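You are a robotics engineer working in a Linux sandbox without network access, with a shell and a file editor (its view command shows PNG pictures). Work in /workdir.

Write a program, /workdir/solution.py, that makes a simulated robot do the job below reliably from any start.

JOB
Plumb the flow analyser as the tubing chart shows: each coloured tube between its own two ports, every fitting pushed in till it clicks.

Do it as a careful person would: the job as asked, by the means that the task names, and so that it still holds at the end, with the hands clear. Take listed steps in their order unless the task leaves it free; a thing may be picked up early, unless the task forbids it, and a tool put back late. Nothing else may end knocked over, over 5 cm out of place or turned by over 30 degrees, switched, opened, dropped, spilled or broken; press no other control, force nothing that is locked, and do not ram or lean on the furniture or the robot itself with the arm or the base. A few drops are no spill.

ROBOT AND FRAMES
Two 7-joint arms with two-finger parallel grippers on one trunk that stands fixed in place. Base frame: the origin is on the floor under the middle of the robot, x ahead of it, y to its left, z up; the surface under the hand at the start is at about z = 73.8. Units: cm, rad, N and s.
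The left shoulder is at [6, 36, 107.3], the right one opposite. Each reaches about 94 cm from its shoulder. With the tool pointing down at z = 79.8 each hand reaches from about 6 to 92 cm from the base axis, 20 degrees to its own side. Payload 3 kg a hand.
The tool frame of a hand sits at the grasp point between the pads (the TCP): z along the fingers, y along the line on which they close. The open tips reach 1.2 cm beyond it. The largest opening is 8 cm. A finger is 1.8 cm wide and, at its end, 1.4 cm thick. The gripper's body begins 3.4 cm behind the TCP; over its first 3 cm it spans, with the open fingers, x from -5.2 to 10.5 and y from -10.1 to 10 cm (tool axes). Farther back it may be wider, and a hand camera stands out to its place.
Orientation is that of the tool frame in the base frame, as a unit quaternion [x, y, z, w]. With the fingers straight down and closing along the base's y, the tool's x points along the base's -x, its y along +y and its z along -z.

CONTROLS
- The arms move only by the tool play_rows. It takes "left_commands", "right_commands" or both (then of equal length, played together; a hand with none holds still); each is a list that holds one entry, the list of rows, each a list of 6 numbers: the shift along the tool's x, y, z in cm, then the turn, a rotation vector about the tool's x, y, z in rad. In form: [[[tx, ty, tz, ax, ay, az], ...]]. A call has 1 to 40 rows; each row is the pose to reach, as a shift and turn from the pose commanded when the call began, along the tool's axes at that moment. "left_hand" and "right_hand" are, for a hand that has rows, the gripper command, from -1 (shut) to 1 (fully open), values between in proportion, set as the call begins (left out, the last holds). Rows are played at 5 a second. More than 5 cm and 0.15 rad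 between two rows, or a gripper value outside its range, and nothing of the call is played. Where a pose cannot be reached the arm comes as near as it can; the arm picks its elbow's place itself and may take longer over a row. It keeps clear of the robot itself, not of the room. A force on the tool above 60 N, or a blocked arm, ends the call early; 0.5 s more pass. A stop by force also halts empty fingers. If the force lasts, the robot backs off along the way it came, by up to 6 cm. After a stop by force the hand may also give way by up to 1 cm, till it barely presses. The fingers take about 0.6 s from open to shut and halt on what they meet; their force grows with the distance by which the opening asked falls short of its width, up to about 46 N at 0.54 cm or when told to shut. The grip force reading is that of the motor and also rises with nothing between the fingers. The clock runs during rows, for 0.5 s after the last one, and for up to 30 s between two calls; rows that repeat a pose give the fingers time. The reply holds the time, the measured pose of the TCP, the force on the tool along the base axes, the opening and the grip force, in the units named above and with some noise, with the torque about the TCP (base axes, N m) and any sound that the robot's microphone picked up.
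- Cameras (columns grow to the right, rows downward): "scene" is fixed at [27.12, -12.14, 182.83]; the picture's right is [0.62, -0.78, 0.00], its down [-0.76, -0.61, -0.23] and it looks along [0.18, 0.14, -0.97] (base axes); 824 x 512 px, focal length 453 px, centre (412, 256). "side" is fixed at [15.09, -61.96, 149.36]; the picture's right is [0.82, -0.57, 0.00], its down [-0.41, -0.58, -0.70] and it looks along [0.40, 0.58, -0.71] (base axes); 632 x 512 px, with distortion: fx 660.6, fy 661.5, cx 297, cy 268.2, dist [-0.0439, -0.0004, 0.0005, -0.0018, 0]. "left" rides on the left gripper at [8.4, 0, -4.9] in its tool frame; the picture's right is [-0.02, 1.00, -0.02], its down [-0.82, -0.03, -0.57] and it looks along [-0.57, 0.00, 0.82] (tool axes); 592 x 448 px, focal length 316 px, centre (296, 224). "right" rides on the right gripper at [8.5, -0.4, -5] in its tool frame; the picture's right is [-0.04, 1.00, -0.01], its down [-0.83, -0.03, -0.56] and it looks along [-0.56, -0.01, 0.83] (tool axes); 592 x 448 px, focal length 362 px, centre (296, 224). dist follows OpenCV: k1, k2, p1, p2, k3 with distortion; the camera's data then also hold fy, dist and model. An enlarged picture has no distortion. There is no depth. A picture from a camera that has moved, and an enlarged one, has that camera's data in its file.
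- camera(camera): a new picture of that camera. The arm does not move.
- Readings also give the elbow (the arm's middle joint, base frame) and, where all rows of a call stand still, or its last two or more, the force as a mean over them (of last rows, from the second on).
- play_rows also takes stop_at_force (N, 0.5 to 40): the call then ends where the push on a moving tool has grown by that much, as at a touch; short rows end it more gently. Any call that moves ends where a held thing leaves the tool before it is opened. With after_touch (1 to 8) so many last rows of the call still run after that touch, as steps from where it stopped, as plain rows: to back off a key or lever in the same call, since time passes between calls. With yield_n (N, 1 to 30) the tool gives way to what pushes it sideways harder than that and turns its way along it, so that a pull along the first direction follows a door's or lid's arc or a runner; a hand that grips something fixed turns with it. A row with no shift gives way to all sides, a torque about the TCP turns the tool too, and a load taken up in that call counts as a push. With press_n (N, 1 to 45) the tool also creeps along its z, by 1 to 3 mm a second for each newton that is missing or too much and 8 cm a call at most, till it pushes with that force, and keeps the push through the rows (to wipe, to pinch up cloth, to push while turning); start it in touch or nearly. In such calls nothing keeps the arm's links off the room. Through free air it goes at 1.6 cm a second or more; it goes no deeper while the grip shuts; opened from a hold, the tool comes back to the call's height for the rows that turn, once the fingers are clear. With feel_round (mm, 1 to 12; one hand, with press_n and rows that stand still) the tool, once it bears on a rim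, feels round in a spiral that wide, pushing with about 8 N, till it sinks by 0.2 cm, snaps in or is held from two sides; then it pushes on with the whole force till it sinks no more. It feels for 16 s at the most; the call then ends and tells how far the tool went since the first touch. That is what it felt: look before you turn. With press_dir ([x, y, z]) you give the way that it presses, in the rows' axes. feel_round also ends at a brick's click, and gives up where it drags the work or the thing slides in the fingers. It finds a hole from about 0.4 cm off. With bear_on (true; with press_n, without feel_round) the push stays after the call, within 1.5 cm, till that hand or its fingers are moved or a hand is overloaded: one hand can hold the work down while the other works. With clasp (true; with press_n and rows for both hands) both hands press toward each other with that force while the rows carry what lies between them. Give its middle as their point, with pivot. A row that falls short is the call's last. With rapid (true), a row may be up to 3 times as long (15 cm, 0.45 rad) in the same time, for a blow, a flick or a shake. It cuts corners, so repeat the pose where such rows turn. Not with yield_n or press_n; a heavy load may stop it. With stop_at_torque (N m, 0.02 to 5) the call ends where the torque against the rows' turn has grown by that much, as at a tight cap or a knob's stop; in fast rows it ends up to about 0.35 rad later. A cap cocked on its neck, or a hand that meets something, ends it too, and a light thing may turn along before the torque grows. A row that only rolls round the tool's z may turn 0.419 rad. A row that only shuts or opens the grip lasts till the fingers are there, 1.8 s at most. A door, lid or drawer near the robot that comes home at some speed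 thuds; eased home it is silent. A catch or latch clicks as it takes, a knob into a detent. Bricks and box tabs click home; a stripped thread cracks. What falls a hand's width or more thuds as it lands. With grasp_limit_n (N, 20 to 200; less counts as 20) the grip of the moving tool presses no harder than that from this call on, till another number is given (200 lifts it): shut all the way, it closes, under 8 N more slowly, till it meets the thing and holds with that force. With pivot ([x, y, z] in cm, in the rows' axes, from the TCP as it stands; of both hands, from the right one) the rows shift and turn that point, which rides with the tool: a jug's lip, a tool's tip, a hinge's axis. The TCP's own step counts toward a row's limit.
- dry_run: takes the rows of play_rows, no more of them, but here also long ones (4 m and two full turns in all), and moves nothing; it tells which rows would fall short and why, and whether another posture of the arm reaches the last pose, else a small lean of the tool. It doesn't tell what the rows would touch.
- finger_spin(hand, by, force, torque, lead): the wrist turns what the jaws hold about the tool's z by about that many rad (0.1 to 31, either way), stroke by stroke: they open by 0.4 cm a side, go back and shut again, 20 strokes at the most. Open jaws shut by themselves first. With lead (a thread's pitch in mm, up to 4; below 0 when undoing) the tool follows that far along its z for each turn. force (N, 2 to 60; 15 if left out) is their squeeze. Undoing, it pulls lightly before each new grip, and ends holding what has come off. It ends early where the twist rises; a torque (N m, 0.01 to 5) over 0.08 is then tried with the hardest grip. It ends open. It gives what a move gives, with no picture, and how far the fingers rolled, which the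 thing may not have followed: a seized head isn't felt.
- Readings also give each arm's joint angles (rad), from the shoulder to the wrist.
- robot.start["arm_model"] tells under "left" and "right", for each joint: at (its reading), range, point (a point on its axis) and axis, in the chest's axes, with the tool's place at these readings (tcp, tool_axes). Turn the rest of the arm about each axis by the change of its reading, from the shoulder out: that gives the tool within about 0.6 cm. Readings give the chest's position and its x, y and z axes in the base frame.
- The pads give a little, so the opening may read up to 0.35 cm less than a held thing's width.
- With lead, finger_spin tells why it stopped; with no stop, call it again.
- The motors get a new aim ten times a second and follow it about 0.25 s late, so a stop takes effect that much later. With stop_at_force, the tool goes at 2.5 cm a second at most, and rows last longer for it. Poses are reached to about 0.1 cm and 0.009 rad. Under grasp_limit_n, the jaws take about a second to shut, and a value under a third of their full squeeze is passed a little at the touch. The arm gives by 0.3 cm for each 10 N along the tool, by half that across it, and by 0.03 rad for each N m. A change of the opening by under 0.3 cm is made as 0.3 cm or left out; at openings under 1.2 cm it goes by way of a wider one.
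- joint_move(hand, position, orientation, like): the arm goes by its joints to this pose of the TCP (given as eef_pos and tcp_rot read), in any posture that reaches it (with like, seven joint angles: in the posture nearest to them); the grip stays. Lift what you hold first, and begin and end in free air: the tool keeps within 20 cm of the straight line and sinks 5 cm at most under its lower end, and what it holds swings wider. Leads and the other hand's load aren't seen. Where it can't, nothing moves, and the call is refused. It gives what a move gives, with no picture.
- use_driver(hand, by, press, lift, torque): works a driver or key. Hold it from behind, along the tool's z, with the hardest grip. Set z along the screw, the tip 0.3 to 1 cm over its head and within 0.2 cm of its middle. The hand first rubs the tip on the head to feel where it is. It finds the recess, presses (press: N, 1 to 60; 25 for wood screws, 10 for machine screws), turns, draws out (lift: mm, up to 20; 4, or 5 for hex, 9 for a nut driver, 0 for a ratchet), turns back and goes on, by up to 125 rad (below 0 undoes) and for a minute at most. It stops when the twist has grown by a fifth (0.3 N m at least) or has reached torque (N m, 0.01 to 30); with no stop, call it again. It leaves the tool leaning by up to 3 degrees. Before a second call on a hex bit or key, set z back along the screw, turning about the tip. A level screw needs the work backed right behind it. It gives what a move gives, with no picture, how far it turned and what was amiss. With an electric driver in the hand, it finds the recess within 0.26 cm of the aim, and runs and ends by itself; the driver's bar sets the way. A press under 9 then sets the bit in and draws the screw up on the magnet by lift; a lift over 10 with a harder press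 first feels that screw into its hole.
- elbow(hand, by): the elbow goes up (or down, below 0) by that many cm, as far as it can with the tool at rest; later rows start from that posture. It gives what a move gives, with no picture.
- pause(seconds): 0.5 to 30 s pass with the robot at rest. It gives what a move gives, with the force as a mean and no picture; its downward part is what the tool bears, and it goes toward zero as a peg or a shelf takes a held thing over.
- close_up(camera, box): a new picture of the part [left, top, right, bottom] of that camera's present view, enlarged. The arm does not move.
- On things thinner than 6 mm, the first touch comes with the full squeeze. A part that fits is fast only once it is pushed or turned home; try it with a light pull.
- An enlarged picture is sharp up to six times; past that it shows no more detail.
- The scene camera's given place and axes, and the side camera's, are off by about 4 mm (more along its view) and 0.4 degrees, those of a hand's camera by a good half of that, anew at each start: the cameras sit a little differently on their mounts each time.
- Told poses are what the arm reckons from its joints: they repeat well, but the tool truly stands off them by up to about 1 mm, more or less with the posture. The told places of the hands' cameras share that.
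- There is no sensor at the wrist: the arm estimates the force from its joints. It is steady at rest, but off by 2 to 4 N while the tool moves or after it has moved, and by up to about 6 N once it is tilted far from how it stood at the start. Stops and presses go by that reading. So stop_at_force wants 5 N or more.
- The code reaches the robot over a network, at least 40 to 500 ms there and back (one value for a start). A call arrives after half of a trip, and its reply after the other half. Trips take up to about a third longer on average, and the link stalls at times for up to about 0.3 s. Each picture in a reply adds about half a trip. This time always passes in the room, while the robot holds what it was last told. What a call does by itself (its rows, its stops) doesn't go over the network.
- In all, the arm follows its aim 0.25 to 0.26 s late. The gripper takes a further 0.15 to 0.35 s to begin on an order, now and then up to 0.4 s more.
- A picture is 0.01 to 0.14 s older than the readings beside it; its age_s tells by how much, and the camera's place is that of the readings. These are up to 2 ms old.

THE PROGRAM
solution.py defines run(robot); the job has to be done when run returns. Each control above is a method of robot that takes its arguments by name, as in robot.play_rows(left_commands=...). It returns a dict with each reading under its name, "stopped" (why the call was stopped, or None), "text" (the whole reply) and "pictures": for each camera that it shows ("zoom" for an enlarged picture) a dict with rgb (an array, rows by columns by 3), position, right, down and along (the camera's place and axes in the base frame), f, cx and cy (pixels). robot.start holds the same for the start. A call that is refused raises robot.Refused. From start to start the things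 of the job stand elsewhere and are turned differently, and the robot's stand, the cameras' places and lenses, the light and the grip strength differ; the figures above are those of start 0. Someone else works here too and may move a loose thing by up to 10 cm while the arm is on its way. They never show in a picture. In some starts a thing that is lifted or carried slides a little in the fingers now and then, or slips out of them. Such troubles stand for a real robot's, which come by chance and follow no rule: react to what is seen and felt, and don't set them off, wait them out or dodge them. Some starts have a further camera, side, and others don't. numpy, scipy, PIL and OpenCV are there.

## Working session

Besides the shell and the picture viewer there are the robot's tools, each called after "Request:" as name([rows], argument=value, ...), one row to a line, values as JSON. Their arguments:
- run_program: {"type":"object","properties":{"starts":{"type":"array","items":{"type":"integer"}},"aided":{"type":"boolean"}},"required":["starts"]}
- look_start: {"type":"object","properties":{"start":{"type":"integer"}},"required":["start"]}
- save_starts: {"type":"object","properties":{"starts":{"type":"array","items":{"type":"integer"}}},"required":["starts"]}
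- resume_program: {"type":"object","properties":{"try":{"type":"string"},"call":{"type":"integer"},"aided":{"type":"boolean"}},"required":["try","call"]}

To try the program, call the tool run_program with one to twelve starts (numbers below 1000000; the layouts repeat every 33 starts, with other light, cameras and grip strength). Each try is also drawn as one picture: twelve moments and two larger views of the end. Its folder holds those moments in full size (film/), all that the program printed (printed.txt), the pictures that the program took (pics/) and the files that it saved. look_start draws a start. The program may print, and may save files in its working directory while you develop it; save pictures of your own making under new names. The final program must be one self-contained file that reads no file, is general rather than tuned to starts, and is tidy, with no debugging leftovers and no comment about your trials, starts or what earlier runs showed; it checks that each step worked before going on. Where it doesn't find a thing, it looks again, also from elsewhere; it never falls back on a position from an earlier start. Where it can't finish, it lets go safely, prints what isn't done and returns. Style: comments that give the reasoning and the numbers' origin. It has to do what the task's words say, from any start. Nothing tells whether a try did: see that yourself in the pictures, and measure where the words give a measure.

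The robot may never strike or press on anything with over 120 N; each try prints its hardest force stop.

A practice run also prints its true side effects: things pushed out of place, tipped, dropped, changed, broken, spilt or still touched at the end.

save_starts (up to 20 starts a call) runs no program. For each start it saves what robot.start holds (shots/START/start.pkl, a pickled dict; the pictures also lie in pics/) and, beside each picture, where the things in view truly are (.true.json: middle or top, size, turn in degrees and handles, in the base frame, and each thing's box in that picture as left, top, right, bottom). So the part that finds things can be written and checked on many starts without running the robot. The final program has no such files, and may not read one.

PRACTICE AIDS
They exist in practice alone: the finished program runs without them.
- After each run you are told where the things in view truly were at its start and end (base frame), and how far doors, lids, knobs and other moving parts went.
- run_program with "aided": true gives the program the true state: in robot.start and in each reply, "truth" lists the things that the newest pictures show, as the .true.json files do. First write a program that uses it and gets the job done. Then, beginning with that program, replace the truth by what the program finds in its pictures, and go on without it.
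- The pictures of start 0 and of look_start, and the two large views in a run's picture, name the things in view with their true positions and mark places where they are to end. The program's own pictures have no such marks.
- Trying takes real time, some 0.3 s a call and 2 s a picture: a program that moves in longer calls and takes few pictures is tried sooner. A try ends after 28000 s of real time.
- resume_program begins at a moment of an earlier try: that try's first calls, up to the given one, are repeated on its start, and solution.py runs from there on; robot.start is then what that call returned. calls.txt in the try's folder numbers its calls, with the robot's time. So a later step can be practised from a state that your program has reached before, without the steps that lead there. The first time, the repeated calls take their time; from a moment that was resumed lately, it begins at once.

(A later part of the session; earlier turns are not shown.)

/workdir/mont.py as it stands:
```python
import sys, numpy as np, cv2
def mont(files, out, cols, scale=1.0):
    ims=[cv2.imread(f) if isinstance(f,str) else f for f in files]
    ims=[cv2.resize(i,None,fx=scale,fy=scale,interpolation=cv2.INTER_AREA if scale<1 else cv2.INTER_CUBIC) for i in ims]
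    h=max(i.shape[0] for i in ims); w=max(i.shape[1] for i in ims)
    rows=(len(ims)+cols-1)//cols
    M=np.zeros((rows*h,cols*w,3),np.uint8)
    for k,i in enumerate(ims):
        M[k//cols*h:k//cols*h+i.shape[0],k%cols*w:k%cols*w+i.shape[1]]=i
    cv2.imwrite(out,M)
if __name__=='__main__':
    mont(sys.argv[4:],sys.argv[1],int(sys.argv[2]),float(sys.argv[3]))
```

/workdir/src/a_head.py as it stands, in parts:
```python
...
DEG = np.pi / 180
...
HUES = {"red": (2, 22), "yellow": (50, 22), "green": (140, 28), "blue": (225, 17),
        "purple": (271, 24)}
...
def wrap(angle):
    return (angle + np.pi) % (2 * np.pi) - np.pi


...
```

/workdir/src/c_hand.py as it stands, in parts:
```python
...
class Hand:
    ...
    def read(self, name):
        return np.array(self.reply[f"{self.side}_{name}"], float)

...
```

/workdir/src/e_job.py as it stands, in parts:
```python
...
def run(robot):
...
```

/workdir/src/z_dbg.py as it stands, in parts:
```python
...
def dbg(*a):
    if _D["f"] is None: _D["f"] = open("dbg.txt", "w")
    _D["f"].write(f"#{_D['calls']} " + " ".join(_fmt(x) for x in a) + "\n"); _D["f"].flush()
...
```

```bash
cd /workdir && for s in 16 0 3; do echo "=== $s"; sed -e 's/the force on the tool changed by as much.*tool got//' -e 's/(the readings are.*measured one//' runs/011_start$s/dbg.txt | cut -c1-230 | grep -v -e ' top ' -e 'TROUBLE' | head -$([ $s = 0 ] && echo 32 || echo 100); done
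```

```text
=== 16
#27 bundle [5,8,6,7,6,3,5,7] rms 0.30 [-0.40 -0.42 -0.27 -1.06 0.33 -0.45 0.07 -0.13 0.69 -0.07 -0.42 0.81]
#30 panel [74.68 2.24 72.83] 6.25 [30.42 25.53 20.65 10.58 6.07 1.56 -3.50 -13.82 -19.08 -30.42] (red,blue,yellow,blue,red,yellow,green,green,purple,purple)
#38 scan [(r,14,16,13),(r,11,8,15),(y,21,24,-30),(y,17,31,-32),(b,18,-11,13),(p,9,-8,-20),(p,7,0,-20),(g,6,-37,-3),(g,5,-29,-3),(b,16,-19,13)]
#39 == red 0 left own -1.00 t 48.30
#46 two m0.85 s0.995 p1 r1 err [-0.04 0.05 -0.15] y-0 truep0
#49 grasp 1.48 [-1.70 -1.40 2.50] 22.80
#57 held m0.80 s0.995 p1 r0 vs guess [0.03 0.09 0.01] y-0.5 err [0.05 0.04 -0.16] y-0 truep0
#57 port 0 [0.00 -0.01 0.00] 0.84
#72 push True -1.58:0 -1.34:-0 -1.20:-1 -0.94:-1 -0.83:1 -0.70:4 -0.61:6 -0.53:10 -0.44:14 -0.37:17 -0.16:16 0.04:18* 0.08:23 | off [-0.09 0.03 -0.02] F [29.61 1.53 3.30] 1.48
#79 scan [(r,16,17,-60)]
#79 == red 4 left own 1.00 t 129.50
#86 two m0.87 s0.976 p-6 r1 err [0.06 -0.00 -0.17] y-0 truep-10
#89 grasp 1.48 [0.90 -3.00 2.00] 23.10
#93 held m0.87 s0.979 p-9 r1 vs guess [-0.22 0.02 0.11] y0.0 err [-0.21 0.00 -0.04] y1 truep-10
#93 port 4 [-0.00 0.00 0.01] 0.78
#106 push True -1.59:0 -1.36:-0 -1.18:2 -1.00:4 -0.87:6 -0.82:11 -0.68:12 -0.64:15 -0.60:16 -0.27:13* -0.19:17 | off [0.18 0.03 0.08] F [22.49 2.26 4.70] 1.48
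#117 scan [(y,21,24,-31),(y,17,31,-32),(b,18,-11,11),(p,9,-8,-17),(p,7,0,-22),(g,6,-37,-3),(g,5,-29,-4),(b,16,-19,12)]
#118 == yellow 5 left own 1.00 t 180.00
#125 two m0.83 s0.978 p0 r0 err [-0.02 -0.03 -0.05] y0 truep0
#128 grasp 1.48 [0.00 -1.50 -0.70] 23.00
#136 held m0.77 s0.978 p1 r59 vs guess [-0.04 0.07 -0.05] y-0.2 err [-0.17 0.07 -0.16] y-0 truep0
#136 port 5 [-0.00 0.02 -0.04] 0.73
#150 push True -1.57:0 -1.39:-1 -1.15:-3 -1.05:-3 -0.86:-1 -0.76:3 -0.65:8 -0.62:10 -0.52:15 -0.33:13 -0.13:13* -0.09:18 | off [0.08 -0.02 -0.01] F [25.45 2.79 1.60] 1.48
#157 scan [(y,16,16,64)]
#157 == yellow 2 left own -1.00 t 255.90
#164 two m0.83 s1.009 p2 r0 err [-0.00 0.15 -0.19] y0 truep0
#167 grasp 1.48 [-3.40 -0.60 5.80] 22.80
#171 held m0.83 s1.008 p1 r59 vs guess [0.06 0.05 0.05] y-0.5 err [0.14 0.08 -0.20] y0 truep0
#171 port 2 [-0.00 -0.01 -0.01] 0.78
#187 push True -1.60:0 -1.39:0 -1.21:-2 -1.00:-2 -0.77:-2 -0.62:-0 -0.55:2 -0.41:6 -0.34:9 -0.27:13 -0.19:16 0.03:14 0.25:15* 0.25:23 | off [-0.26 0.01 -0.01] F [25.46 1.78 1.80] 1.48
#198 scan [(b,18,-11,12),(p,9,-8,-20),(p,7,0,-21),(g,6,-37,-4),(g,5,-29,-5),(b,16,-19,12)]
#199 == blue 1 left own -1.00 t 306.90
#206 two m0.83 s0.995 p2 r60 err [-0.04 0.05 -0.16] y-0 truep0
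#209 grasp 1.48 [-1.70 -0.20 1.40] 23.10
#217 held m0.78 s0.995 p1 r59 vs guess [0.07 0.06 0.05] y-0.5 err [-0.01 0.05 -0.20] y0 truep0
#217 port 1 [-0.00 0.01 -0.02] 0.82
#232 push True -1.55:0 -1.41:1 -1.23:-1 -1.09:0 -0.82:0 -0.71:2 -0.62:5 -0.48:9 -0.44:12 -0.37:15 -0.32:17 0.08:13* 0.08:20 | off [-0.09 0.01 -0.02] F [24.50 2.28 2.00] 1.48
#239 scan [(b,17,14,-60)]
#239 == blue 3 left own 1.00 t 386.20
#246 two m0.82 s1.003 p2 r3 err [0.01 0.02 -0.17] y-0 truep0
#249 grasp 1.48 [-2.00 -1.30 4.00] 22.80
#253 held m0.88 s1.003 p-1 r60 vs guess [0.06 0.03 0.00] y-0.1 err [-0.03 0.05 -0.17] y-0 truep0
#253 port 3 [-0.00 0.01 -0.01] 0.70
#268 push True -1.64:0 -1.40:0 -1.20:0 -0.98:-1 -0.80:1 -0.70:3 -0.56:8 -0.50:10 -0.45:14 -0.38:17 -0.08:14 0.06:16* 0.06:22 | off [-0.09 0.03 0.05] F [27.16 2.77 5.30] 1.48
#279 scan [(p,9,-8,-17),(p,7,0,-20),(g,6,-37,-4),(g,5,-29,-2)]
#279 == green 7 right own 1.00 t 438.70
#286 two m0.85 s0.985 p1 r1 err [0.00 0.07 -0.17] y-0 truep0
#289 grasp 1.48 [-0.80 -4.00 4.00] 22.60
#298 held m0.87 s0.986 p3 r6 vs guess [-0.05 -0.21 0.05] y-0.1 err [-0.09 0.03 -0.11] y0 truep3
#298 port 7 [0.00 -0.00 0.01] 0.86
#312 push True -1.58:0 -1.39:0 -1.22:-0 -1.01:1 -0.85:2 -0.75:4 -0.66:9 -0.55:12 -0.50:15 -0.42:19 -0.15:16* -0.01:20 | off [0.01 -0.00 0.00] F [25.50 -0.43 2.20] 1.48
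#319 scan [(g,16,0,59)]
#319 == green 6 right own -1.00 t 509.90
#326 two m0.78 s0.991 p2 r59 err [-0.03 0.02 -0.08] y-1 truep-1
#329 grasp 1.50 [-0.70 -1.60 2.50] 23.00
#333 held m0.73 s0.991 p6 r1 vs guess [0.07 -0.10 0.15] y-0.1 err [-0.08 -0.04 -0.04] y-1 truep-1
#333 port 6 [0.00 -0.04 -0.00] 0.79
#344 push False -1.60:0 -1.34:-1 -1.14:-1 -1.03:-1 -0.89:1 -0.88:9 -0.87:14 -0.84:21 -0.84:25 -0.83:31 | off [0.83 0.03 0.00] F [31.40 -1.99 4.70] 1.50
#346 held m0.87 s0.992 p-1 r60 vs guess [-0.11 0.03 0.02] y-0.1 err [-0.16 0.08 -0.01] y1 truep-8
#346 nose [0.95 0.07 -0.01]
#350 held m0.87 s0.992 p3 r0 vs guess [0.04 0.00 -0.03] y0.1 err [-0.13 0.05 -0.00] y0 truep-1
#350 port 6 [-0.00 -0.02 -0.03] 0.79
#364 push True -1.62:0 -1.44:1 -1.21:1 -1.02:1 -0.86:3 -0.74:5 -0.64:9 -0.58:11 -0.49:15 -0.32:16 -0.15:15* -0.11:20 | off [0.03 0.04 -0.04] F [24.40 -1.45 3.90] 1.50
#372 scan [(p,9,-8,-20),(p,7,0,-22)]
#373 == purple 9 right own 1.00 t 576.00
#380 two m0.82 s0.977 p2 r1 err [-0.04 0.01 -0.12] y-0 truep0
#383 grasp 1.48 [0.30 -0.50 2.50] 23.20
#391 held m0.90 s0.979 p0 r0 vs guess [-0.13 -0.22 0.02] y0.1 err [-0.08 -0.04 -0.09] y1 truep0
#391 port 9 [0.00 -0.07 0.01] 0.79
#406 push True -1.70:0 -1.52:-1 -1.31:-0 -1.14:-1 -0.93:-1 -0.85:1 -0.74:4 -0.63:9 -0.56:13 -0.46:17 -0.25:16 -0.05:16* -0.05:21 | off [0.03 0.02 0.04] F [26.79 1.53 3.70] 1.48
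#413 scan [(p,16,-16,61)]
#413 == purple 8 right own -1.00 t 655.50
#420 two m0.75 s0.992 p4 r58 err [0.01 0.05 -0.10] y-1 truep0
#423 grasp 1.50 [-2.50 -3.20 6.30] 22.60
#427 held m0.87 s0.991 p-12 r1 vs guess [0.04 0.07 -0.23] y1.9 err [-0.06 0.03 -0.36] y1 truep0
#427 port 8 [0.00 -0.04 0.01] 0.86
#443 push False -1.69:0 -1.49:-0 -1.27:1 -1.09:1 -0.86:0 -0.71:-0 -0.70:7 -0.70:13 -0.68:18 -0.66:23 -0.59:25 -0.46:27 -0.41:28 -0.23:30 0.40:19 | off [-0.40 -0.09 0.24] F [19.48 1.23 -5.00] 1.48
#445 held m0.32 s0.989 p6 r15 vs guess [0.18 0.07 0.06] y-0.9 err [0.94 0.23 -0.10] y0 truep42
#446 MOVE right stopped in row 4 (right hand):  [] [63.91 -18.30 75.63] [62.85 -18.32 74.83] [-1.60 -2.50 2.30] 1.47
=== 0
#28 bundle [10,7,5,7,8,3,4,8] rms 0.28 [0.37 0.00 -0.12 -0.50 -0.03 0.07 -0.06 -0.52 0.23 -0.92 -0.34 -0.04]
#31 panel [68.19 0.19 73.71] 3.09 [30.53 25.50 20.47 10.76 6.11 1.46 -3.76 -13.82 -19.24 -30.53] (red,blue,yellow,blue,red,yellow,green,green,purple,purple)
#39 scan [(r,15,17,18),(r,13,9,16),(y,5,33,-4),(y,4,41,-1),(b,7,-14,-12),(p,12,-10,-2),(p,12,-2,-3),(g,20,-26,-6),(g,19,-17,-7),(b,10,-22,-14)]
#40 == red 0 left own -1.00 t 52.00
#47 two m0.83 s1.019 p1 r0 err [0.01 -0.01 0.01] y-0 truep0
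#50 grasp 1.50 [3.10 0.50 0.00] 46.30
#58 held m0.75 s1.016 p6 r55 vs guess [0.24 -0.02 -0.13] y-0.1 err [0.15 0.09 -0.18] y0 truep4
#58 port 0 [-0.00 0.02 -0.00] 0.85
#73 push True -1.58:0 -1.43:-0 -1.21:-1 -0.97:0 -0.81:-3 -0.67:1 -0.56:5 -0.43:9 -0.38:10 -0.28:14 -0.10:15 0.10:16* 0.14:18 | off [-0.43 -0.02 0.10] F [17.67 1.05 4.00] 1.32
#80 scan [(r,16,16,-63)]
#80 == red 4 left own 1.00 t 130.70
#87 two m0.83 s1.030 p2 r60 err [-0.02 -0.05 -0.15] y-0 truep0
#90 grasp 1.52 [-1.90 0.10 4.80] 46.00
#94 held m0.57 s1.029 p1 r1 vs guess [0.10 -0.04 0.03] y-0.5 err [0.16 0.10 -0.12] y1 truep0
#94 port 4 [0.00 0.03 0.01] 0.82
#109 push True -1.61:0 -1.41:-0 -1.25:1 -1.04:1 -0.80:1 -0.64:4 -0.54:5 -0.45:9 -0.37:12 -0.26:16 -0.22:17 0.05:15* 0.17:19 | off [-0.22 -0.02 -0.07] F [22.50 0.61 1.00] 1.50
#120 scan [(y,5,33,-3),(y,4,41,-2),(b,7,-14,-13),(p,12,-10,-2),(p,12,-2,-4),(g,20,-26,-6),(g,19,-17,-6),(b,10,-22,-15)]
#121 == yellow 5 left own 1.00 t 183.10
#128 two m0.85 s1.021 p1 r1 err [-0.08 -0.04 -0.02] y0 truep0
#130 MOVE left stopped in row 2 (left hand):  [] [61.02 32.43 78.04] [60.91 32.57 75.27] [1.40 1.00 7.50] 3.02
#140 scan [(y,5,33,-4),(y,4,41,-1),(p,12,-10,-2),(p,12,-2,-4),(g,20,-26,-7),(g,19,-17,-7),(b,10,-22,-15),(b,7,-14,-16)]
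#141 == yellow 5 left own 1.00 t 213.50
#148 two m0.85 s1.024 p2 r60 err [-0.07 -0.06 -0.04] y1 truep0
#151 grasp 1.50 [1.10 -1.30 11.10] 46.20
#159 held m0.75 s1.022 p1 r1 vs guess [0.17 -0.04 -0.05] y-0.1 err [0.17 -0.02 -0.17] y0 truep0
#159 port 5 [-0.00 -0.00 0.01] 0.80
#174 push True -1.65:0 -1.38:-1 -1.18:-1 -0.98:-1 -0.85:-1 -0.65:2 -0.53:6 -0.43:9 -0.37:12 -0.34:14 -0.11:13 0.03:13* 0.14:15 | off [-0.18 -0.03 0.02] F [19.08 0.93 2.70] 1.50
#181 scan [(y,15,17,58)]
#181 == yellow 2 left own -1.00 t 290.60
#191 scan [(y,15,17,59)]
#191 == yellow 2 left own -1.00 t 305.90
#201 scan [(y,15,17,58)]
=== 3
#28 bundle [10,7,5,6,8,4,6,6] rms 0.20 [0.12 0.38 -1.24 -0.16 0.14 -0.10 0.00 -0.22 -0.85 -0.60 0.34 0.57]
#32 panel [71.68 11.13 73.41] 2.65 [30.57 25.43 20.30 10.78 6.05 1.33 -3.98 -13.83 -19.33 -30.57] (red,blue,yellow,blue,red,yellow,green,green,purple,purple)
#39 scan [(r,14,10,-38),(r,9,16,-37),(y,7,32,12),(y,5,24,11),(p,6,1,-24),(g,12,-27,23),(g,9,-35,22),(b,21,-10,32),(b,16,-17,32),(p,10,-7,-24)]
#40 == red 4 left own 1.00 t 53.70
#47 two m0.87 s1.054 p-0 r1 err [0.06 -0.15 -0.05] y0 truep0
#50 grasp 1.53 [0.30 1.40 -0.30] 65.00
#58 held m0.70 s1.057 p-1 r56 vs guess [-0.26 -0.11 0.07] y-0.0 err [-0.07 -0.15 0.01] y-0 truep0
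#58 port 4 [0.00 0.07 -0.04] 0.37
#71 push True -1.58:0 -1.41:-0 -1.22:-1 -1.06:3 -0.95:4 -0.84:7 -0.82:11 -0.65:12 -0.60:16 -0.17:10* -0.16:15 | off [0.15 -0.10 0.06] F [21.25 -2.82 4.40] 1.53
#78 scan [(r,16,20,57)]
#78 == red 0 left own -1.00 t 136.30
#85 two m0.75 s1.054 p3 r55 err [0.05 0.00 0.00] y-1 truep0
#88 grasp 1.50 [-6.20 2.70 9.60] 64.70
#92 held m0.68 s1.051 p-0 r60 vs guess [0.24 -0.04 -0.00] y0.1 err [0.08 -0.09 -0.08] y0 truep0
#92 port 0 [0.00 0.22 -0.19] -0.42
#106 push False -1.59:0 -1.43:1 -1.23:-1 -1.02:-1 -0.87:1 -0.79:7 -0.74:8 -0.64:12 -0.61:17 -0.49:18 -0.47:24 -0.40:29 -0.36:34 | off [0.36 -0.07 0.07] F [33.62 -3.95 5.90] 1.50
#108 held m0.70 s1.050 p-0 r0 vs guess [0.11 -0.03 -0.06] y0.2 err [0.15 -0.10 -0.14] y0 truep-1
#108 nose [0.27 -0.10 -0.00]
#112 held m0.77 s1.048 p-11 r2 vs guess [0.09 -0.02 -0.21] y-1.0 err [0.32 -0.08 -0.30] y-1 truep0
#112 port 0 [-0.00 0.10 -0.13] -0.09
#125 push False -1.63:0 -1.45:-1 -1.25:-0 -1.04:0 -0.85:-0 -0.60:1 -0.64:6 -0.64:12 -0.63:16 -0.63:22 -0.63:28 -0.63:34 | off [0.63 -0.02 -0.04] F [33.91 -1.63 2.00] 1.50
#127 held m0.77 s1.048 p-2 r2 vs guess [-0.04 0.02 -0.02] y0.1 err [0.24 -0.12 -0.28] y-1 truep10
#127 nose [0.68 0.00 -0.13]
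#131 held m0.77 s1.048 p-11 r2 vs guess [-0.01 -0.02 0.01] y-0.0 err [0.24 -0.06 -0.31] y-1 truep0
#131 port 0 [-0.00 0.14 -0.16] -0.13
#143 push False -1.62:0 -1.47:1 -1.18:2 -0.99:2 -0.78:3 -0.64:3 -0.64:8 -0.64:14 -0.64:20 -0.64:25 -0.64:30 | off [0.64 0.02 0.02] F [30.40 0.71 3.90] 1.50
#145 held m0.80 s1.048 p-8 r0 vs guess [0.03 -0.00 -0.13] y0.5 err [0.29 -0.10 -0.43] y-0 truep11
#145 nose [0.64 0.03 -0.30]
#153 scan [(r,13,31,44)]
#153 == red 0 left own -1.00 t 242.60
#160 two m0.87 s1.049 p-1 r58 err [0.01 -0.03 -0.01] y0 truep-2
#163 grasp 1.53 [-0.20 -0.20 -1.00] 65.20
#167 held m0.90 s1.047 p-9 r59 vs guess [0.13 -0.13 -0.13] y-0.7 err [0.10 -0.06 -0.18] y-1 truep-2
#167 port 0 [0.00 -0.15 0.16] -0.07
#178 push False -1.61:0 -1.40:1 -1.21:1 -1.05:-0 -0.83:1 -0.83:6 -0.83:13 -0.83:19 -0.82:26 -0.82:31 | off [0.82 0.03 0.03] F [31.29 0.95 3.90] 1.53
#180 held m0.80 s1.048 p7 r58 vs guess [-0.06 0.04 0.11] y1.0 err [0.13 -0.05 -0.00] y-1 truep6
#180 nose [0.89 0.10 0.27]
#184 held m0.80 s1.048 p-1 r58 vs guess [0.02 -0.02 -0.02] y0.0 err [0.10 -0.06 -0.05] y-0 truep-2
#184 port 0 [-0.00 -0.17 0.14] -0.06
#198 push False -1.65:0 -1.45:0 -1.19:-2 -1.02:0 -0.88:2 -0.74:5 -0.69:8 -0.61:12 -0.57:17 -0.45:17 -0.41:23 -0.35:28 -0.31:32 | off [0.31 -0.09 -0.02] F [32.39 -3.31 2.00] 1.53
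#200 held m0.90 s1.048 p-10 r58 vs guess [-0.06 0.00 -0.14] y-0.7 err [0.03 -0.09 -0.18] y-1 truep-3
#200 nose [0.41 -0.10 -0.40]
#204 held m0.90 s1.048 p-10 r59 vs guess [0.02 -0.04 -0.00] y0.0 err [0.03 -0.12 -0.20] y-1 truep-3
#204 port 0 [0.00 -0.19 0.15] -0.05
#218 push False -1.56:0 -1.35:1 -1.18:0 -1.02:0 -0.84:2 -0.74:5 -0.72:9 -0.67:12 -0.63:17 -0.57:21 -0.47:24 -0.43:29 -0.42:33 | off [0.42 -0.14 -0.16] F [33.41 -5.96 -2.40] 1.53
#220 held m0.90 s1.048 p-1 r58 vs guess [-0.04 0.03 0.02] y-0.1 err [0.06 -0.12 -0.14] y-1 truep6
#220 nose [0.46 -0.12 -0.17]
#228 scan [(r,13,31,43)]
#228 == red 0 left own -1.00 t 345.30
#235 two m0.85 s1.053 p-1 r58 err [0.10 -0.06 -0.06] y-0 truep-2
#238 grasp 1.53 [-0.60 -1.90 -1.40] 64.80
#242 held m0.78 s1.052 p-2 r58 vs guess [0.12 -0.10 -0.01] y0.1 err [0.14 -0.12 -0.07] y0 truep-2
#242 port 0 [0.00 -0.17 0.14] -0.07
#255 push False -1.60:0 -1.42:0 -1.19:1 -0.99:-0 -0.87:2 -0.78:5 -0.67:9 -0.61:15 -0.59:18 -0.44:21 -0.39:26 -0.37:30 | off [0.37 -0.11 0.04] F [30.21 -3.91 3.40] 1.53
#257 held m0.88 s1.051 p-13 r59 vs guess [-0.01 0.03 -0.24] y1.1 err [0.13 -0.08 -0.36] y1 truep-1
#257 nose [0.42 -0.07 -0.47]
#261 held m0.90 s1.051 p-15 r0 vs guess [0.01 -0.02 0.00] y-0.0 err [0.16 -0.11 -0.34] y1 truep-2
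#261 port 0 [0.00 -0.17 0.13] -0.07
#273 push False -1.62:0 -1.38:1 -1.24:-0 -1.02:1 -0.82:-0 -0.76:4 -0.76:12 -0.76:16 -0.76:21 -0.76:28 -0.75:33 | off [0.75 -0.01 -0.02] F [33.20 0.84 0.80] 1.53
#275 held m0.88 s1.051 p-1 r59 vs guess [0.01 0.00 -0.01] y-0.0 err [0.17 -0.04 -0.33] y1 truep13
#275 nose [0.75 -0.02 -0.06]
#279 held m0.83 s1.051 p-1 r58 vs guess [0.01 -0.01 0.24] y-0.7 err [0.15 -0.08 -0.11] y-0 truep-1
#279 port 0 [0.00 -0.14 0.12] -0.07
#295 push True -1.65:0 -1.38:-0 -1.21:1 -0.99:-0 -0.80:1 -0.76:5 -0.64:10 -0.60:14 -0.45:20 -0.43:21 -0.38:26 -0.34:30 0.12:23* 0.12:27 | off [-0.13 -0.11 0.10] F [33.13 -4.27 6.10] 1.53
#306 scan [(y,11,25,36),(y,8,21,52),(p,6,1,-23),(g,12,-27,22),(g,9,-35,22),(b,21,-10,31),(b,16,-17,32),(p,10,-7,-24)]
#307 == yellow 2 left own -1.00 t 444.80
#314 two m0.85 s1.028 p3 r59 err [0.00 0.02 -0.00] y-1 truep0
#317 grasp 1.53 [-0.90 0.50 2.80] 65.00
#319 MOVE left stopped in row 1 (left hand):  [] [59.27 35.81 85.95] [56.55 35.25 117.41] [3.90 1.00 -6.90] 1.53
#323 MOVE left stopped in row 3 (left hand): the force on the tool passed its limit at 74 N  [] [58.10 36.23 87.02] [56.53 35.68 90.80] [16.20 -1.40 -19.30] 3.09
#325 MOVE left stopped in row 2 (left hand): the force on the tool passed its limit at 93 N  [] [58.89 36.32 88.00] [58.10 36.23 93.02] [15.10 -2.60 -22.20] 3.13
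```

View /workdir/runs/011_start3/film.png

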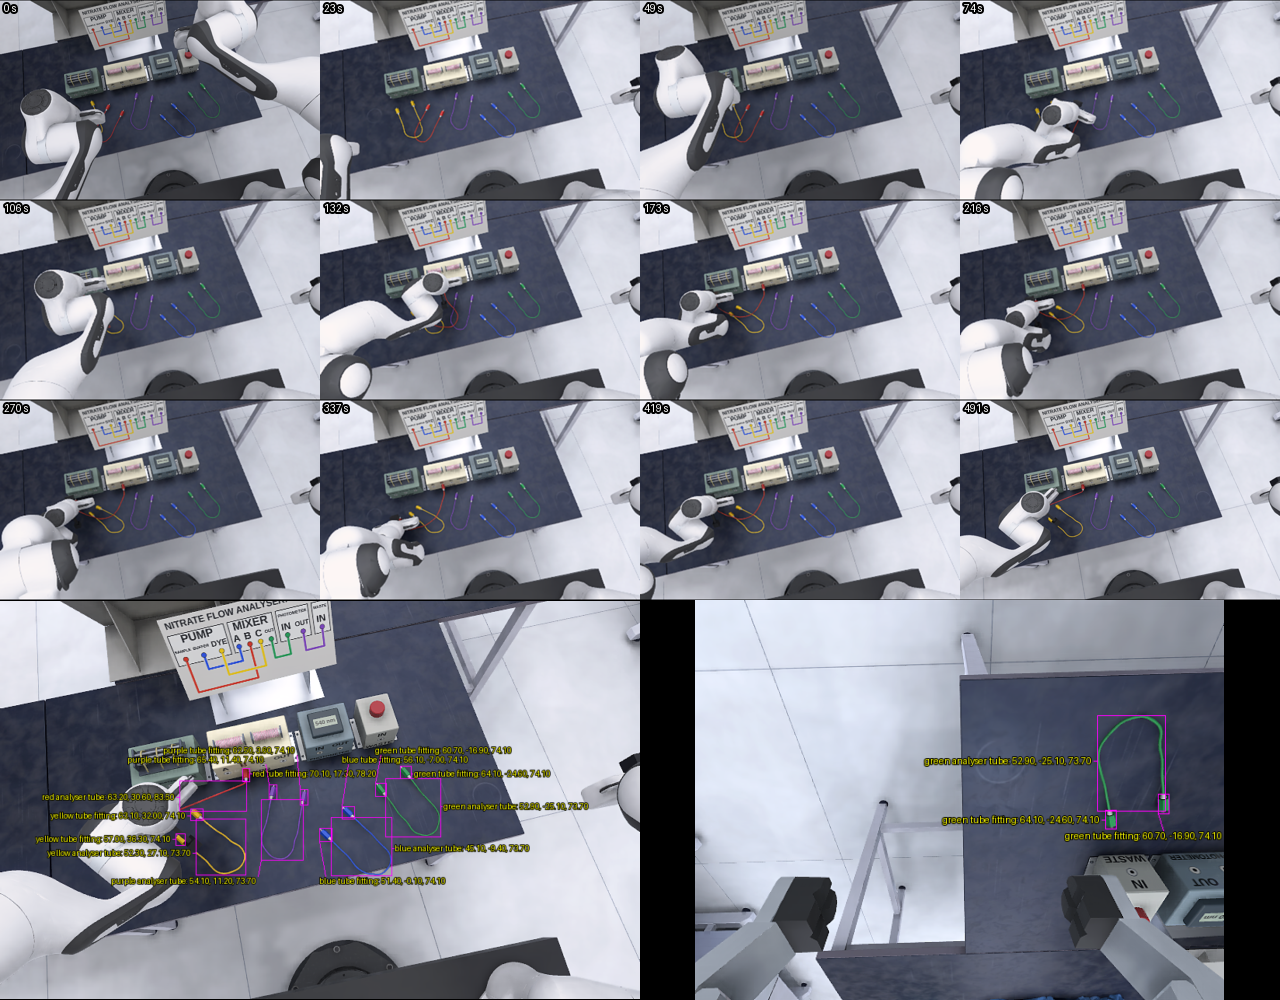

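View /workdir/runs/011_start16/film.png

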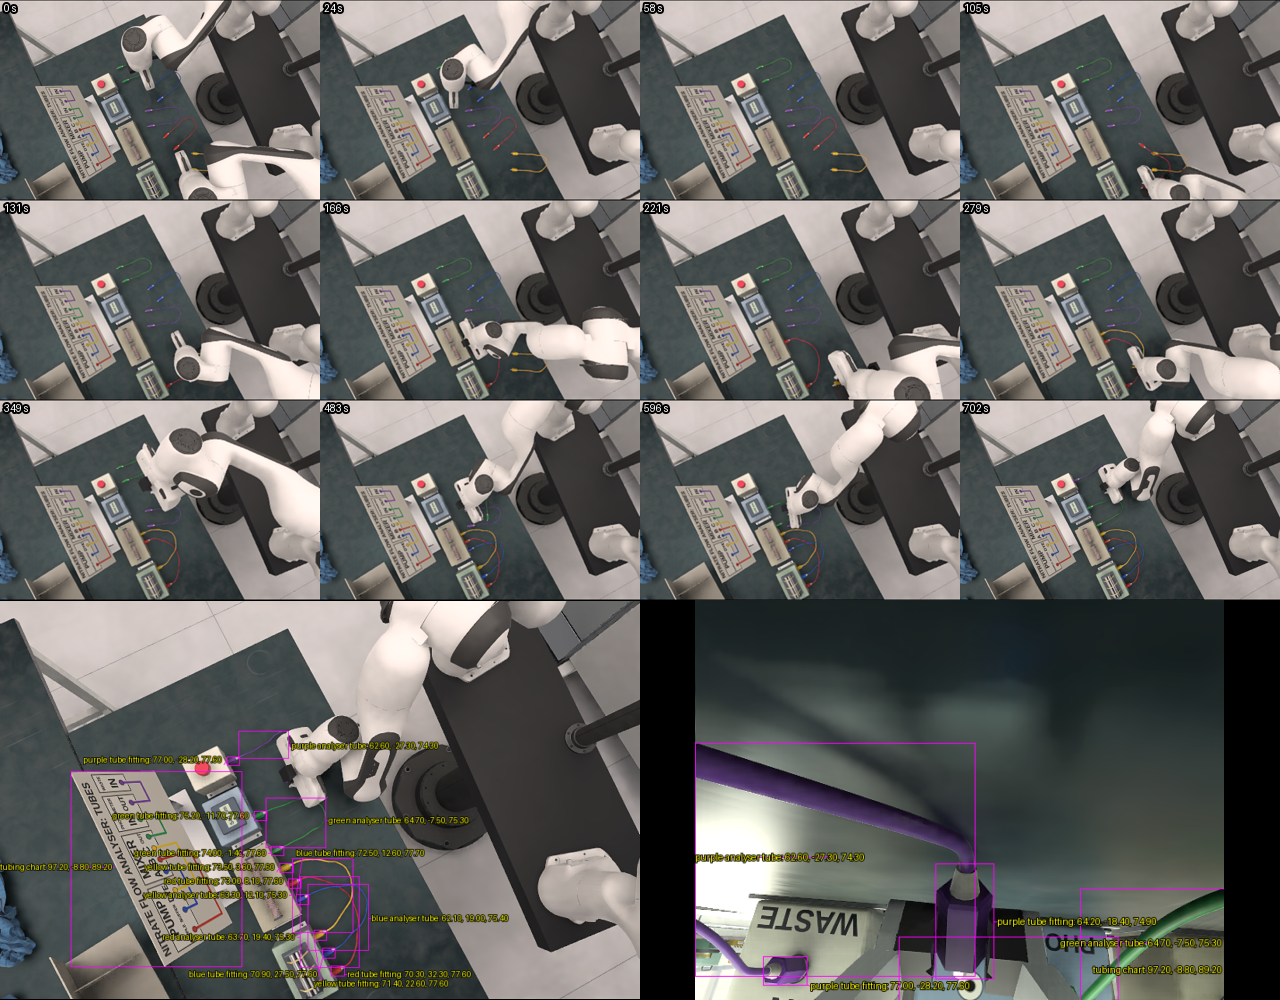

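```bash
cd /workdir && cat > p.sh <<'E'
#!/bin/bash
# p.sh cols scale run_start:call ...
cd /workdir; c=$1; s=$2; shift 2; F=""
for a in "$@"; do case $a in *:*) r=${a%%:*}; n=${a##*:};; *) n=$a;; esac; F="$F $(ls runs/${r%%_*}_start${r##*_}/pics/$(printf %03d $n)_*.png)"; done
python3 mont.py my/a.png $c $s $F
E
chmod +x p.sh; ls runs/011_start3/pics | tail -8; ls runs/011_start3/film; ./p.sh 4 0.7 011_3:311 314 112 167 011_16:333 427 011_0:94 011_3:58
```

```text
343_left.json
343_left.png
347_right.json
347_right.png
351_left.json
351_left.png
355_left.json
355_left.png
00_0s.png
01_23s.png
02_49s.png
03_74s.png
04_106s.png
05_132s.png
06_173s.png
07_216s.png
08_270s.png
09_337s.png
10_419s.png
11_491s.pngls: cannot access 'runs/011_start3/pics/311_*.png': No such file or directory
ls: cannot access 'runs/011_start3/pics/112_*.png': No such file or directory
ls: cannot access 'runs/011_start3/pics/167_*.png': No such file or directory
ls: cannot access 'runs/011_start16/pics/333_*.png': No such file or directory
ls: cannot access 'runs/011_start16/pics/427_*.png': No such file or directory
ls: cannot access 'runs/011_start0/pics/094_*.png': No such file or directory
ls: cannot access 'runs/011_start3/pics/058_*.png': No such file or directory
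```

View /workdir/my/a.png

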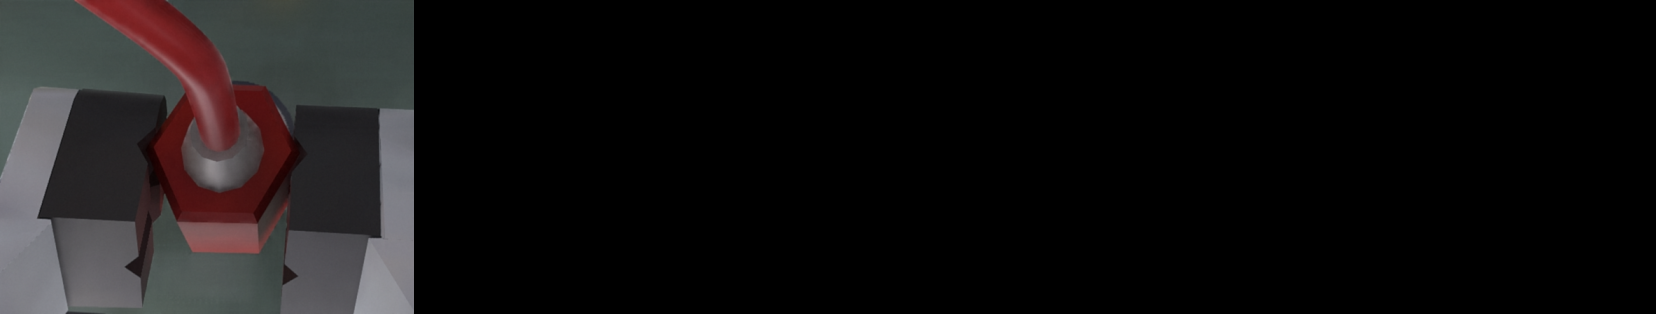

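```bash
cd /workdir && sed -n '1,4p' runs/011_start3/calls.txt | cut -c1-150; cat > pp.py <<'E'
import sys,glob,re,json,cv2,numpy as np
from mont import mont
def pics(run):
    a,b=run.split('_'); d=f'/workdir/runs/{a}_start{b}'
    calls=[int(re.match(r'\s*(\d+)',l).group(1)) for l in open(d+'/calls.txt') if re.match(r'\s*\d+',l) and ('camera' in l or 'close_up' in l)]
    files=sorted((f for f in glob.glob(d+'/pics/*.png') if '/000_' not in f),key=lambda f:int(f.split('/')[-1].split('_')[0]))
    assert len(calls)==len(files),(len(calls),len(files))
    return dict(zip(calls,files))
def load(f):
    P=json.load(open(f[:-4]+'.json')); P['rgb']=cv2.imread(f)[...,::-1]; return P
if __name__=='__main__':
    ims=[]
    for a in sys.argv[3:]:
        if ':' in a: r,a=a.split(':'); M=pics(r)
        k=max(c for c in M if c<=int(a))
        im=cv2.imread(M[k])[::-1,::-1].copy(); cv2.putText(im,f'{r}:{k}',(4,22),0,.7,(0,255,255),2); ims.append(im)
    mont(ims,'my/a.png',int(sys.argv[1]),float(sys.argv[2]))
E
python3 pp.py 4 0.7 011_3:311 314 112 167 011_16:333 427 011_0:94 011_3:58
```

```text
1 1.4 s play_rows
2 2.6 s pause
3 2.8 s camera
4 5.2 s play_rows
```

View /workdir/my/a.png

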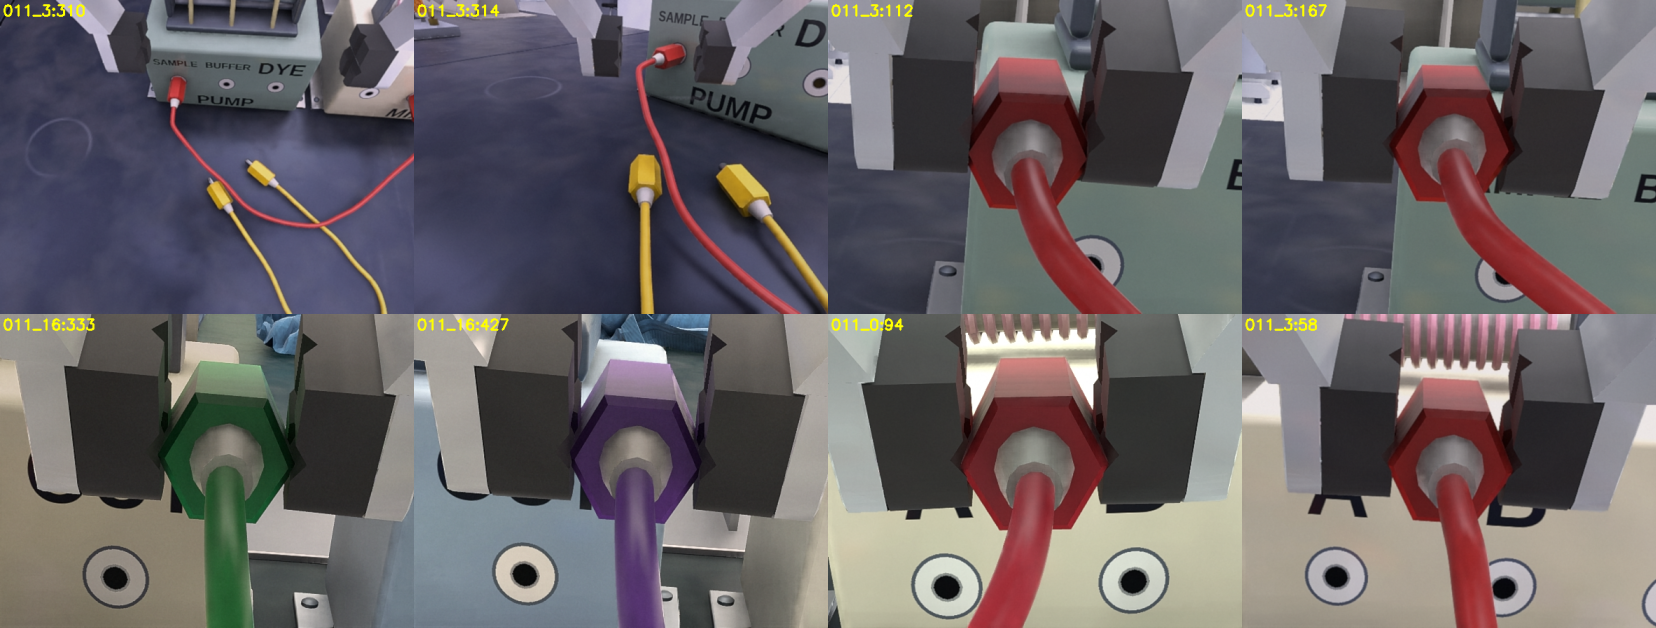

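```bash
cd /workdir && sed -n '1p' runs/011_start0/dbg.txt >/dev/null; grep -n -A4 '^#181 ==' runs/011_start0/dbg.txt | cut -c1-200; sed -n '182,190p' runs/011_start0/calls.txt; python3 - <<'E'
import pickle,numpy as np
np.set_printoptions(precision=2,suppress=True)
s=pickle.load(open('/workdir/shots/0/start.pkl','rb'))
m=s['arm_model']['left']
print({k:v for k,v in m.items() if k!='joints'})
for j in m.get('joints',[]): print(j)
E
cat > solution.py <<'E'
def run(robot):
    print(robot.start['text'])
E
```

```text
34:#181 == yellow 2 left own -1.00 t 290.60
35-#184 top m1.00 s1.021 p0 r57 err [-0.07 0.03 -0.09] y-0 truep0
36-#186 TROUBLE the left arm stopped: short
37-#191 scan [(y,15,17,59)]
38-#191 == yellow 2 left own -1.00 t 305.90
182 292.6 s play_rows
183 293.7 s pause
184 293.8 s camera
185 297.5 s play_rows
186 298.3 s play_rows
187 300.6 s play_rows
188 302.3 s play_rows
189 304.9 s play_rows
190 305.9 s pause
{'at': [0.13404, -0.27192, 0.08622, 2.22809, 0.02583, 1.18525, 0.20839], 'range': [[-2.86234, 2.86234], [-1.72788, 1.72788], [-2.86234, 2.86234], [0.10472, 3.03687], [-2.86234, 2.86234], [-0.57596, 3.12414], [-3.64774, 2.07694]], 'point': [[6.0, 36.0, 0.0], [6.0, 36.0, 0.0], [-2.41, 37.13, 30.44], [5.34, 35.37, 32.65], [43.14, 27.19, 25.82], [43.14, 27.19, 25.82], [51.75, 25.37, 15.12]], 'axis': [[0.0, 0.0, -1.0], [0.1337, 0.991, 0.0], [0.2662, -0.0359, -0.9633], [0.2154, 0.9762, 0.0231], [-0.9064, 0.1911, 0.3767], [0.206, 0.9786, -0.0007], [0.0009, 0.0005, 1.0]], 'slides': [False, False, False, False, False, False, False], 'tcp': [51.74, 25.37, 5.12], 'tool_axes': [[-1.0, -0.001, 0.0009], [-0.001, 1.0, -0.0005], [-0.0009, -0.0005, -1.0]]}
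```

Request:
resume_program(try="011_start0", call=186)

```text
start 0: the program ran to its end; ended at 298 s after 0 calls; force stops 0; side effects: none; picture: runs/012_start0/film.png
truly, at the start (base frame, cm): red analyser tube middle [44.0, 8.5, 74.1]; red tube fitting middle [52.4, 16.0, 74.5], turned -70.0 degrees; red tube fitting middle [55.2, 8.1, 74.5], turned -70.0 degrees; blue analyser tube middle [50.4, -16.1, 74.1]; blue tube fitting middle [61.5, -14.1, 74.5], turned -102.0 degrees; blue tube fitting middle [59.8, -22.3, 74.5], turned -102.0 degrees; yellow analyser tube middle [51.3, 36.9, 74.1]; yellow tube fitting middle [61.7, 41.0, 74.5], turned -91.0 degrees; yellow tube fitting middle [61.7, 32.6, 74.5], turned -91.0 degrees; green analyser tube middle [39.1, -21.6, 74.1]; green tube fitting middle [49.7, -18.0, 74.6], turned -93.0 degrees; green tube fitting middle [49.3, -26.4, 74.5], turned -93.0 degrees; purple analyser tube middle [46.0, -6.3, 74.1]; purple tube fitting middle [56.5, -2.1, 74.5], turned -90.0 degrees; purple tube fitting middle [56.4, -10.5, 74.5], turned -90.0 degrees
truly, at the end (base frame, cm): red analyser tube middle [58.2, 17.5, 75.8]; red tube fitting middle [65.3, 30.6, 78.4], turned -90.0 degrees; red tube fitting middle [66.7, 6.2, 78.5], turned -87.0 degrees; blue analyser tube middle [50.4, -16.1, 74.1]; blue tube fitting middle [61.5, -14.1, 74.5], turned -102.0 degrees; blue tube fitting middle [59.8, -22.3, 74.5], turned -102.0 degrees; yellow analyser tube middle [52.6, 3.1, 75.1]; yellow tube fitting middle [52.2, 16.2, 74.5], turned -28.0 degrees; yellow tube fitting middle [66.9, 1.6, 78.4], turned -87.0 degrees; green analyser tube middle [39.1, -21.6, 74.1]; green tube fitting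 middle [49.7, -18.0, 74.6], turned -93.0 degrees; green tube fitting middle [49.3, -26.4, 74.5], turned -93.0 degrees; purple analyser tube middle [46.0, -6.3, 74.1]; purple tube fitting middle [56.5, -2.1, 74.5], turned -90.0 degrees; purple tube fitting middle [56.4, -10.5, 74.5], turned -90.0 degrees; tubing chart middle [90.6, 4.1, 90.9], turned -84.0 degrees
t: 298.3
left_eef_pos: [51.89, 15.85, 90.31]
left_tcp_rot: [-0.491, 0.855, 0.089, 0.139]
left_force: [2.1, 0.1, 1.2]
left_moment: [0.11, 0.47, 0.03]
left_opening: 3.02
left_grip_force: 0.0
left_joint angles: [2.848, -0.213, -2.365, 2.347, -0.716, 0.78, 2.072]
left_elbow: [19.61, 34.01, 136.99]
left hand out of reach, approached as far as the arm can: row 1 (row 1: joint 1, 7 at its end (1 is at the shoulder); short by 2.8 cm and 0.0 rad)
right_eef_pos: [39.93, -51.98, 107.25]
right_tcp_rot: [0.002, 1.0, 0.001, -0.001]
right_force: [-1.2, 0.3, 0.2]
right_moment: [0.01, -0.09, -0.09]
right_opening: 8.0
right_grip_force: 0.1
right_joint angles: [-0.061, -0.569, -0.349, 2.588, -0.206, 1.107, -0.262]
right_elbow: [-4.7, -38.19, 138.11]
left joints allow a turn about the tool's z of: [5.934, 0.0]
chest position: [-0.01, 0.01, 107.3]
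chest axes: [[1.0, 0.0, 0.0], [0.0, 1.0, 0.0], [0.0, 0.0, 1.0]]
```

```bash
cd /workdir && cat > t4.py <<'E'
import re,sys
exec(open('t1.py').read().split("if __name__")[0])
from pp import pics,load
def likeness(rgb,colour):
    hue, sat, val = cv2.split(cv2.cvtColor(cv2.GaussianBlur(rgb.astype(np.float32)/255,(0,0),1.2), cv2.COLOR_RGB2HSV))
    off=wrap((hue-HUES[colour][0])*DEG)
    return np.clip(sat*val/(val+0.1)*np.cos(np.clip(2*off,-np.pi/2,np.pi/2))/0.35,0,1)
ims=[]
for run,calls in (('011_3',(58,112,167,127)),('011_16',(136,171,217,253,333,346,427,391)),('011_0',(94,159))):
    M=pics(run); a,b=run.split('_')
    for l in open(f'runs/{a}_start{b}/dbg.txt'):
        w=l.split()
        if w[1]=='==': col=w[2]
        if w[1]=='held' and int(w[0][1:]) in calls:
            P=load(M[int(w[0][1:])]); L=likeness(P['rgb'],col)
            ims+=[P['rgb'][::-1,::-1,::-1][:330,130:460].copy(),cv2.cvtColor((L*255).astype(np.uint8)[::-1,::-1][:330,130:460].copy(),cv2.COLOR_GRAY2BGR)]
mont(ims,'my/a.png',8,0.6)
E
python3 t4.py
```

```text
(no output)
```

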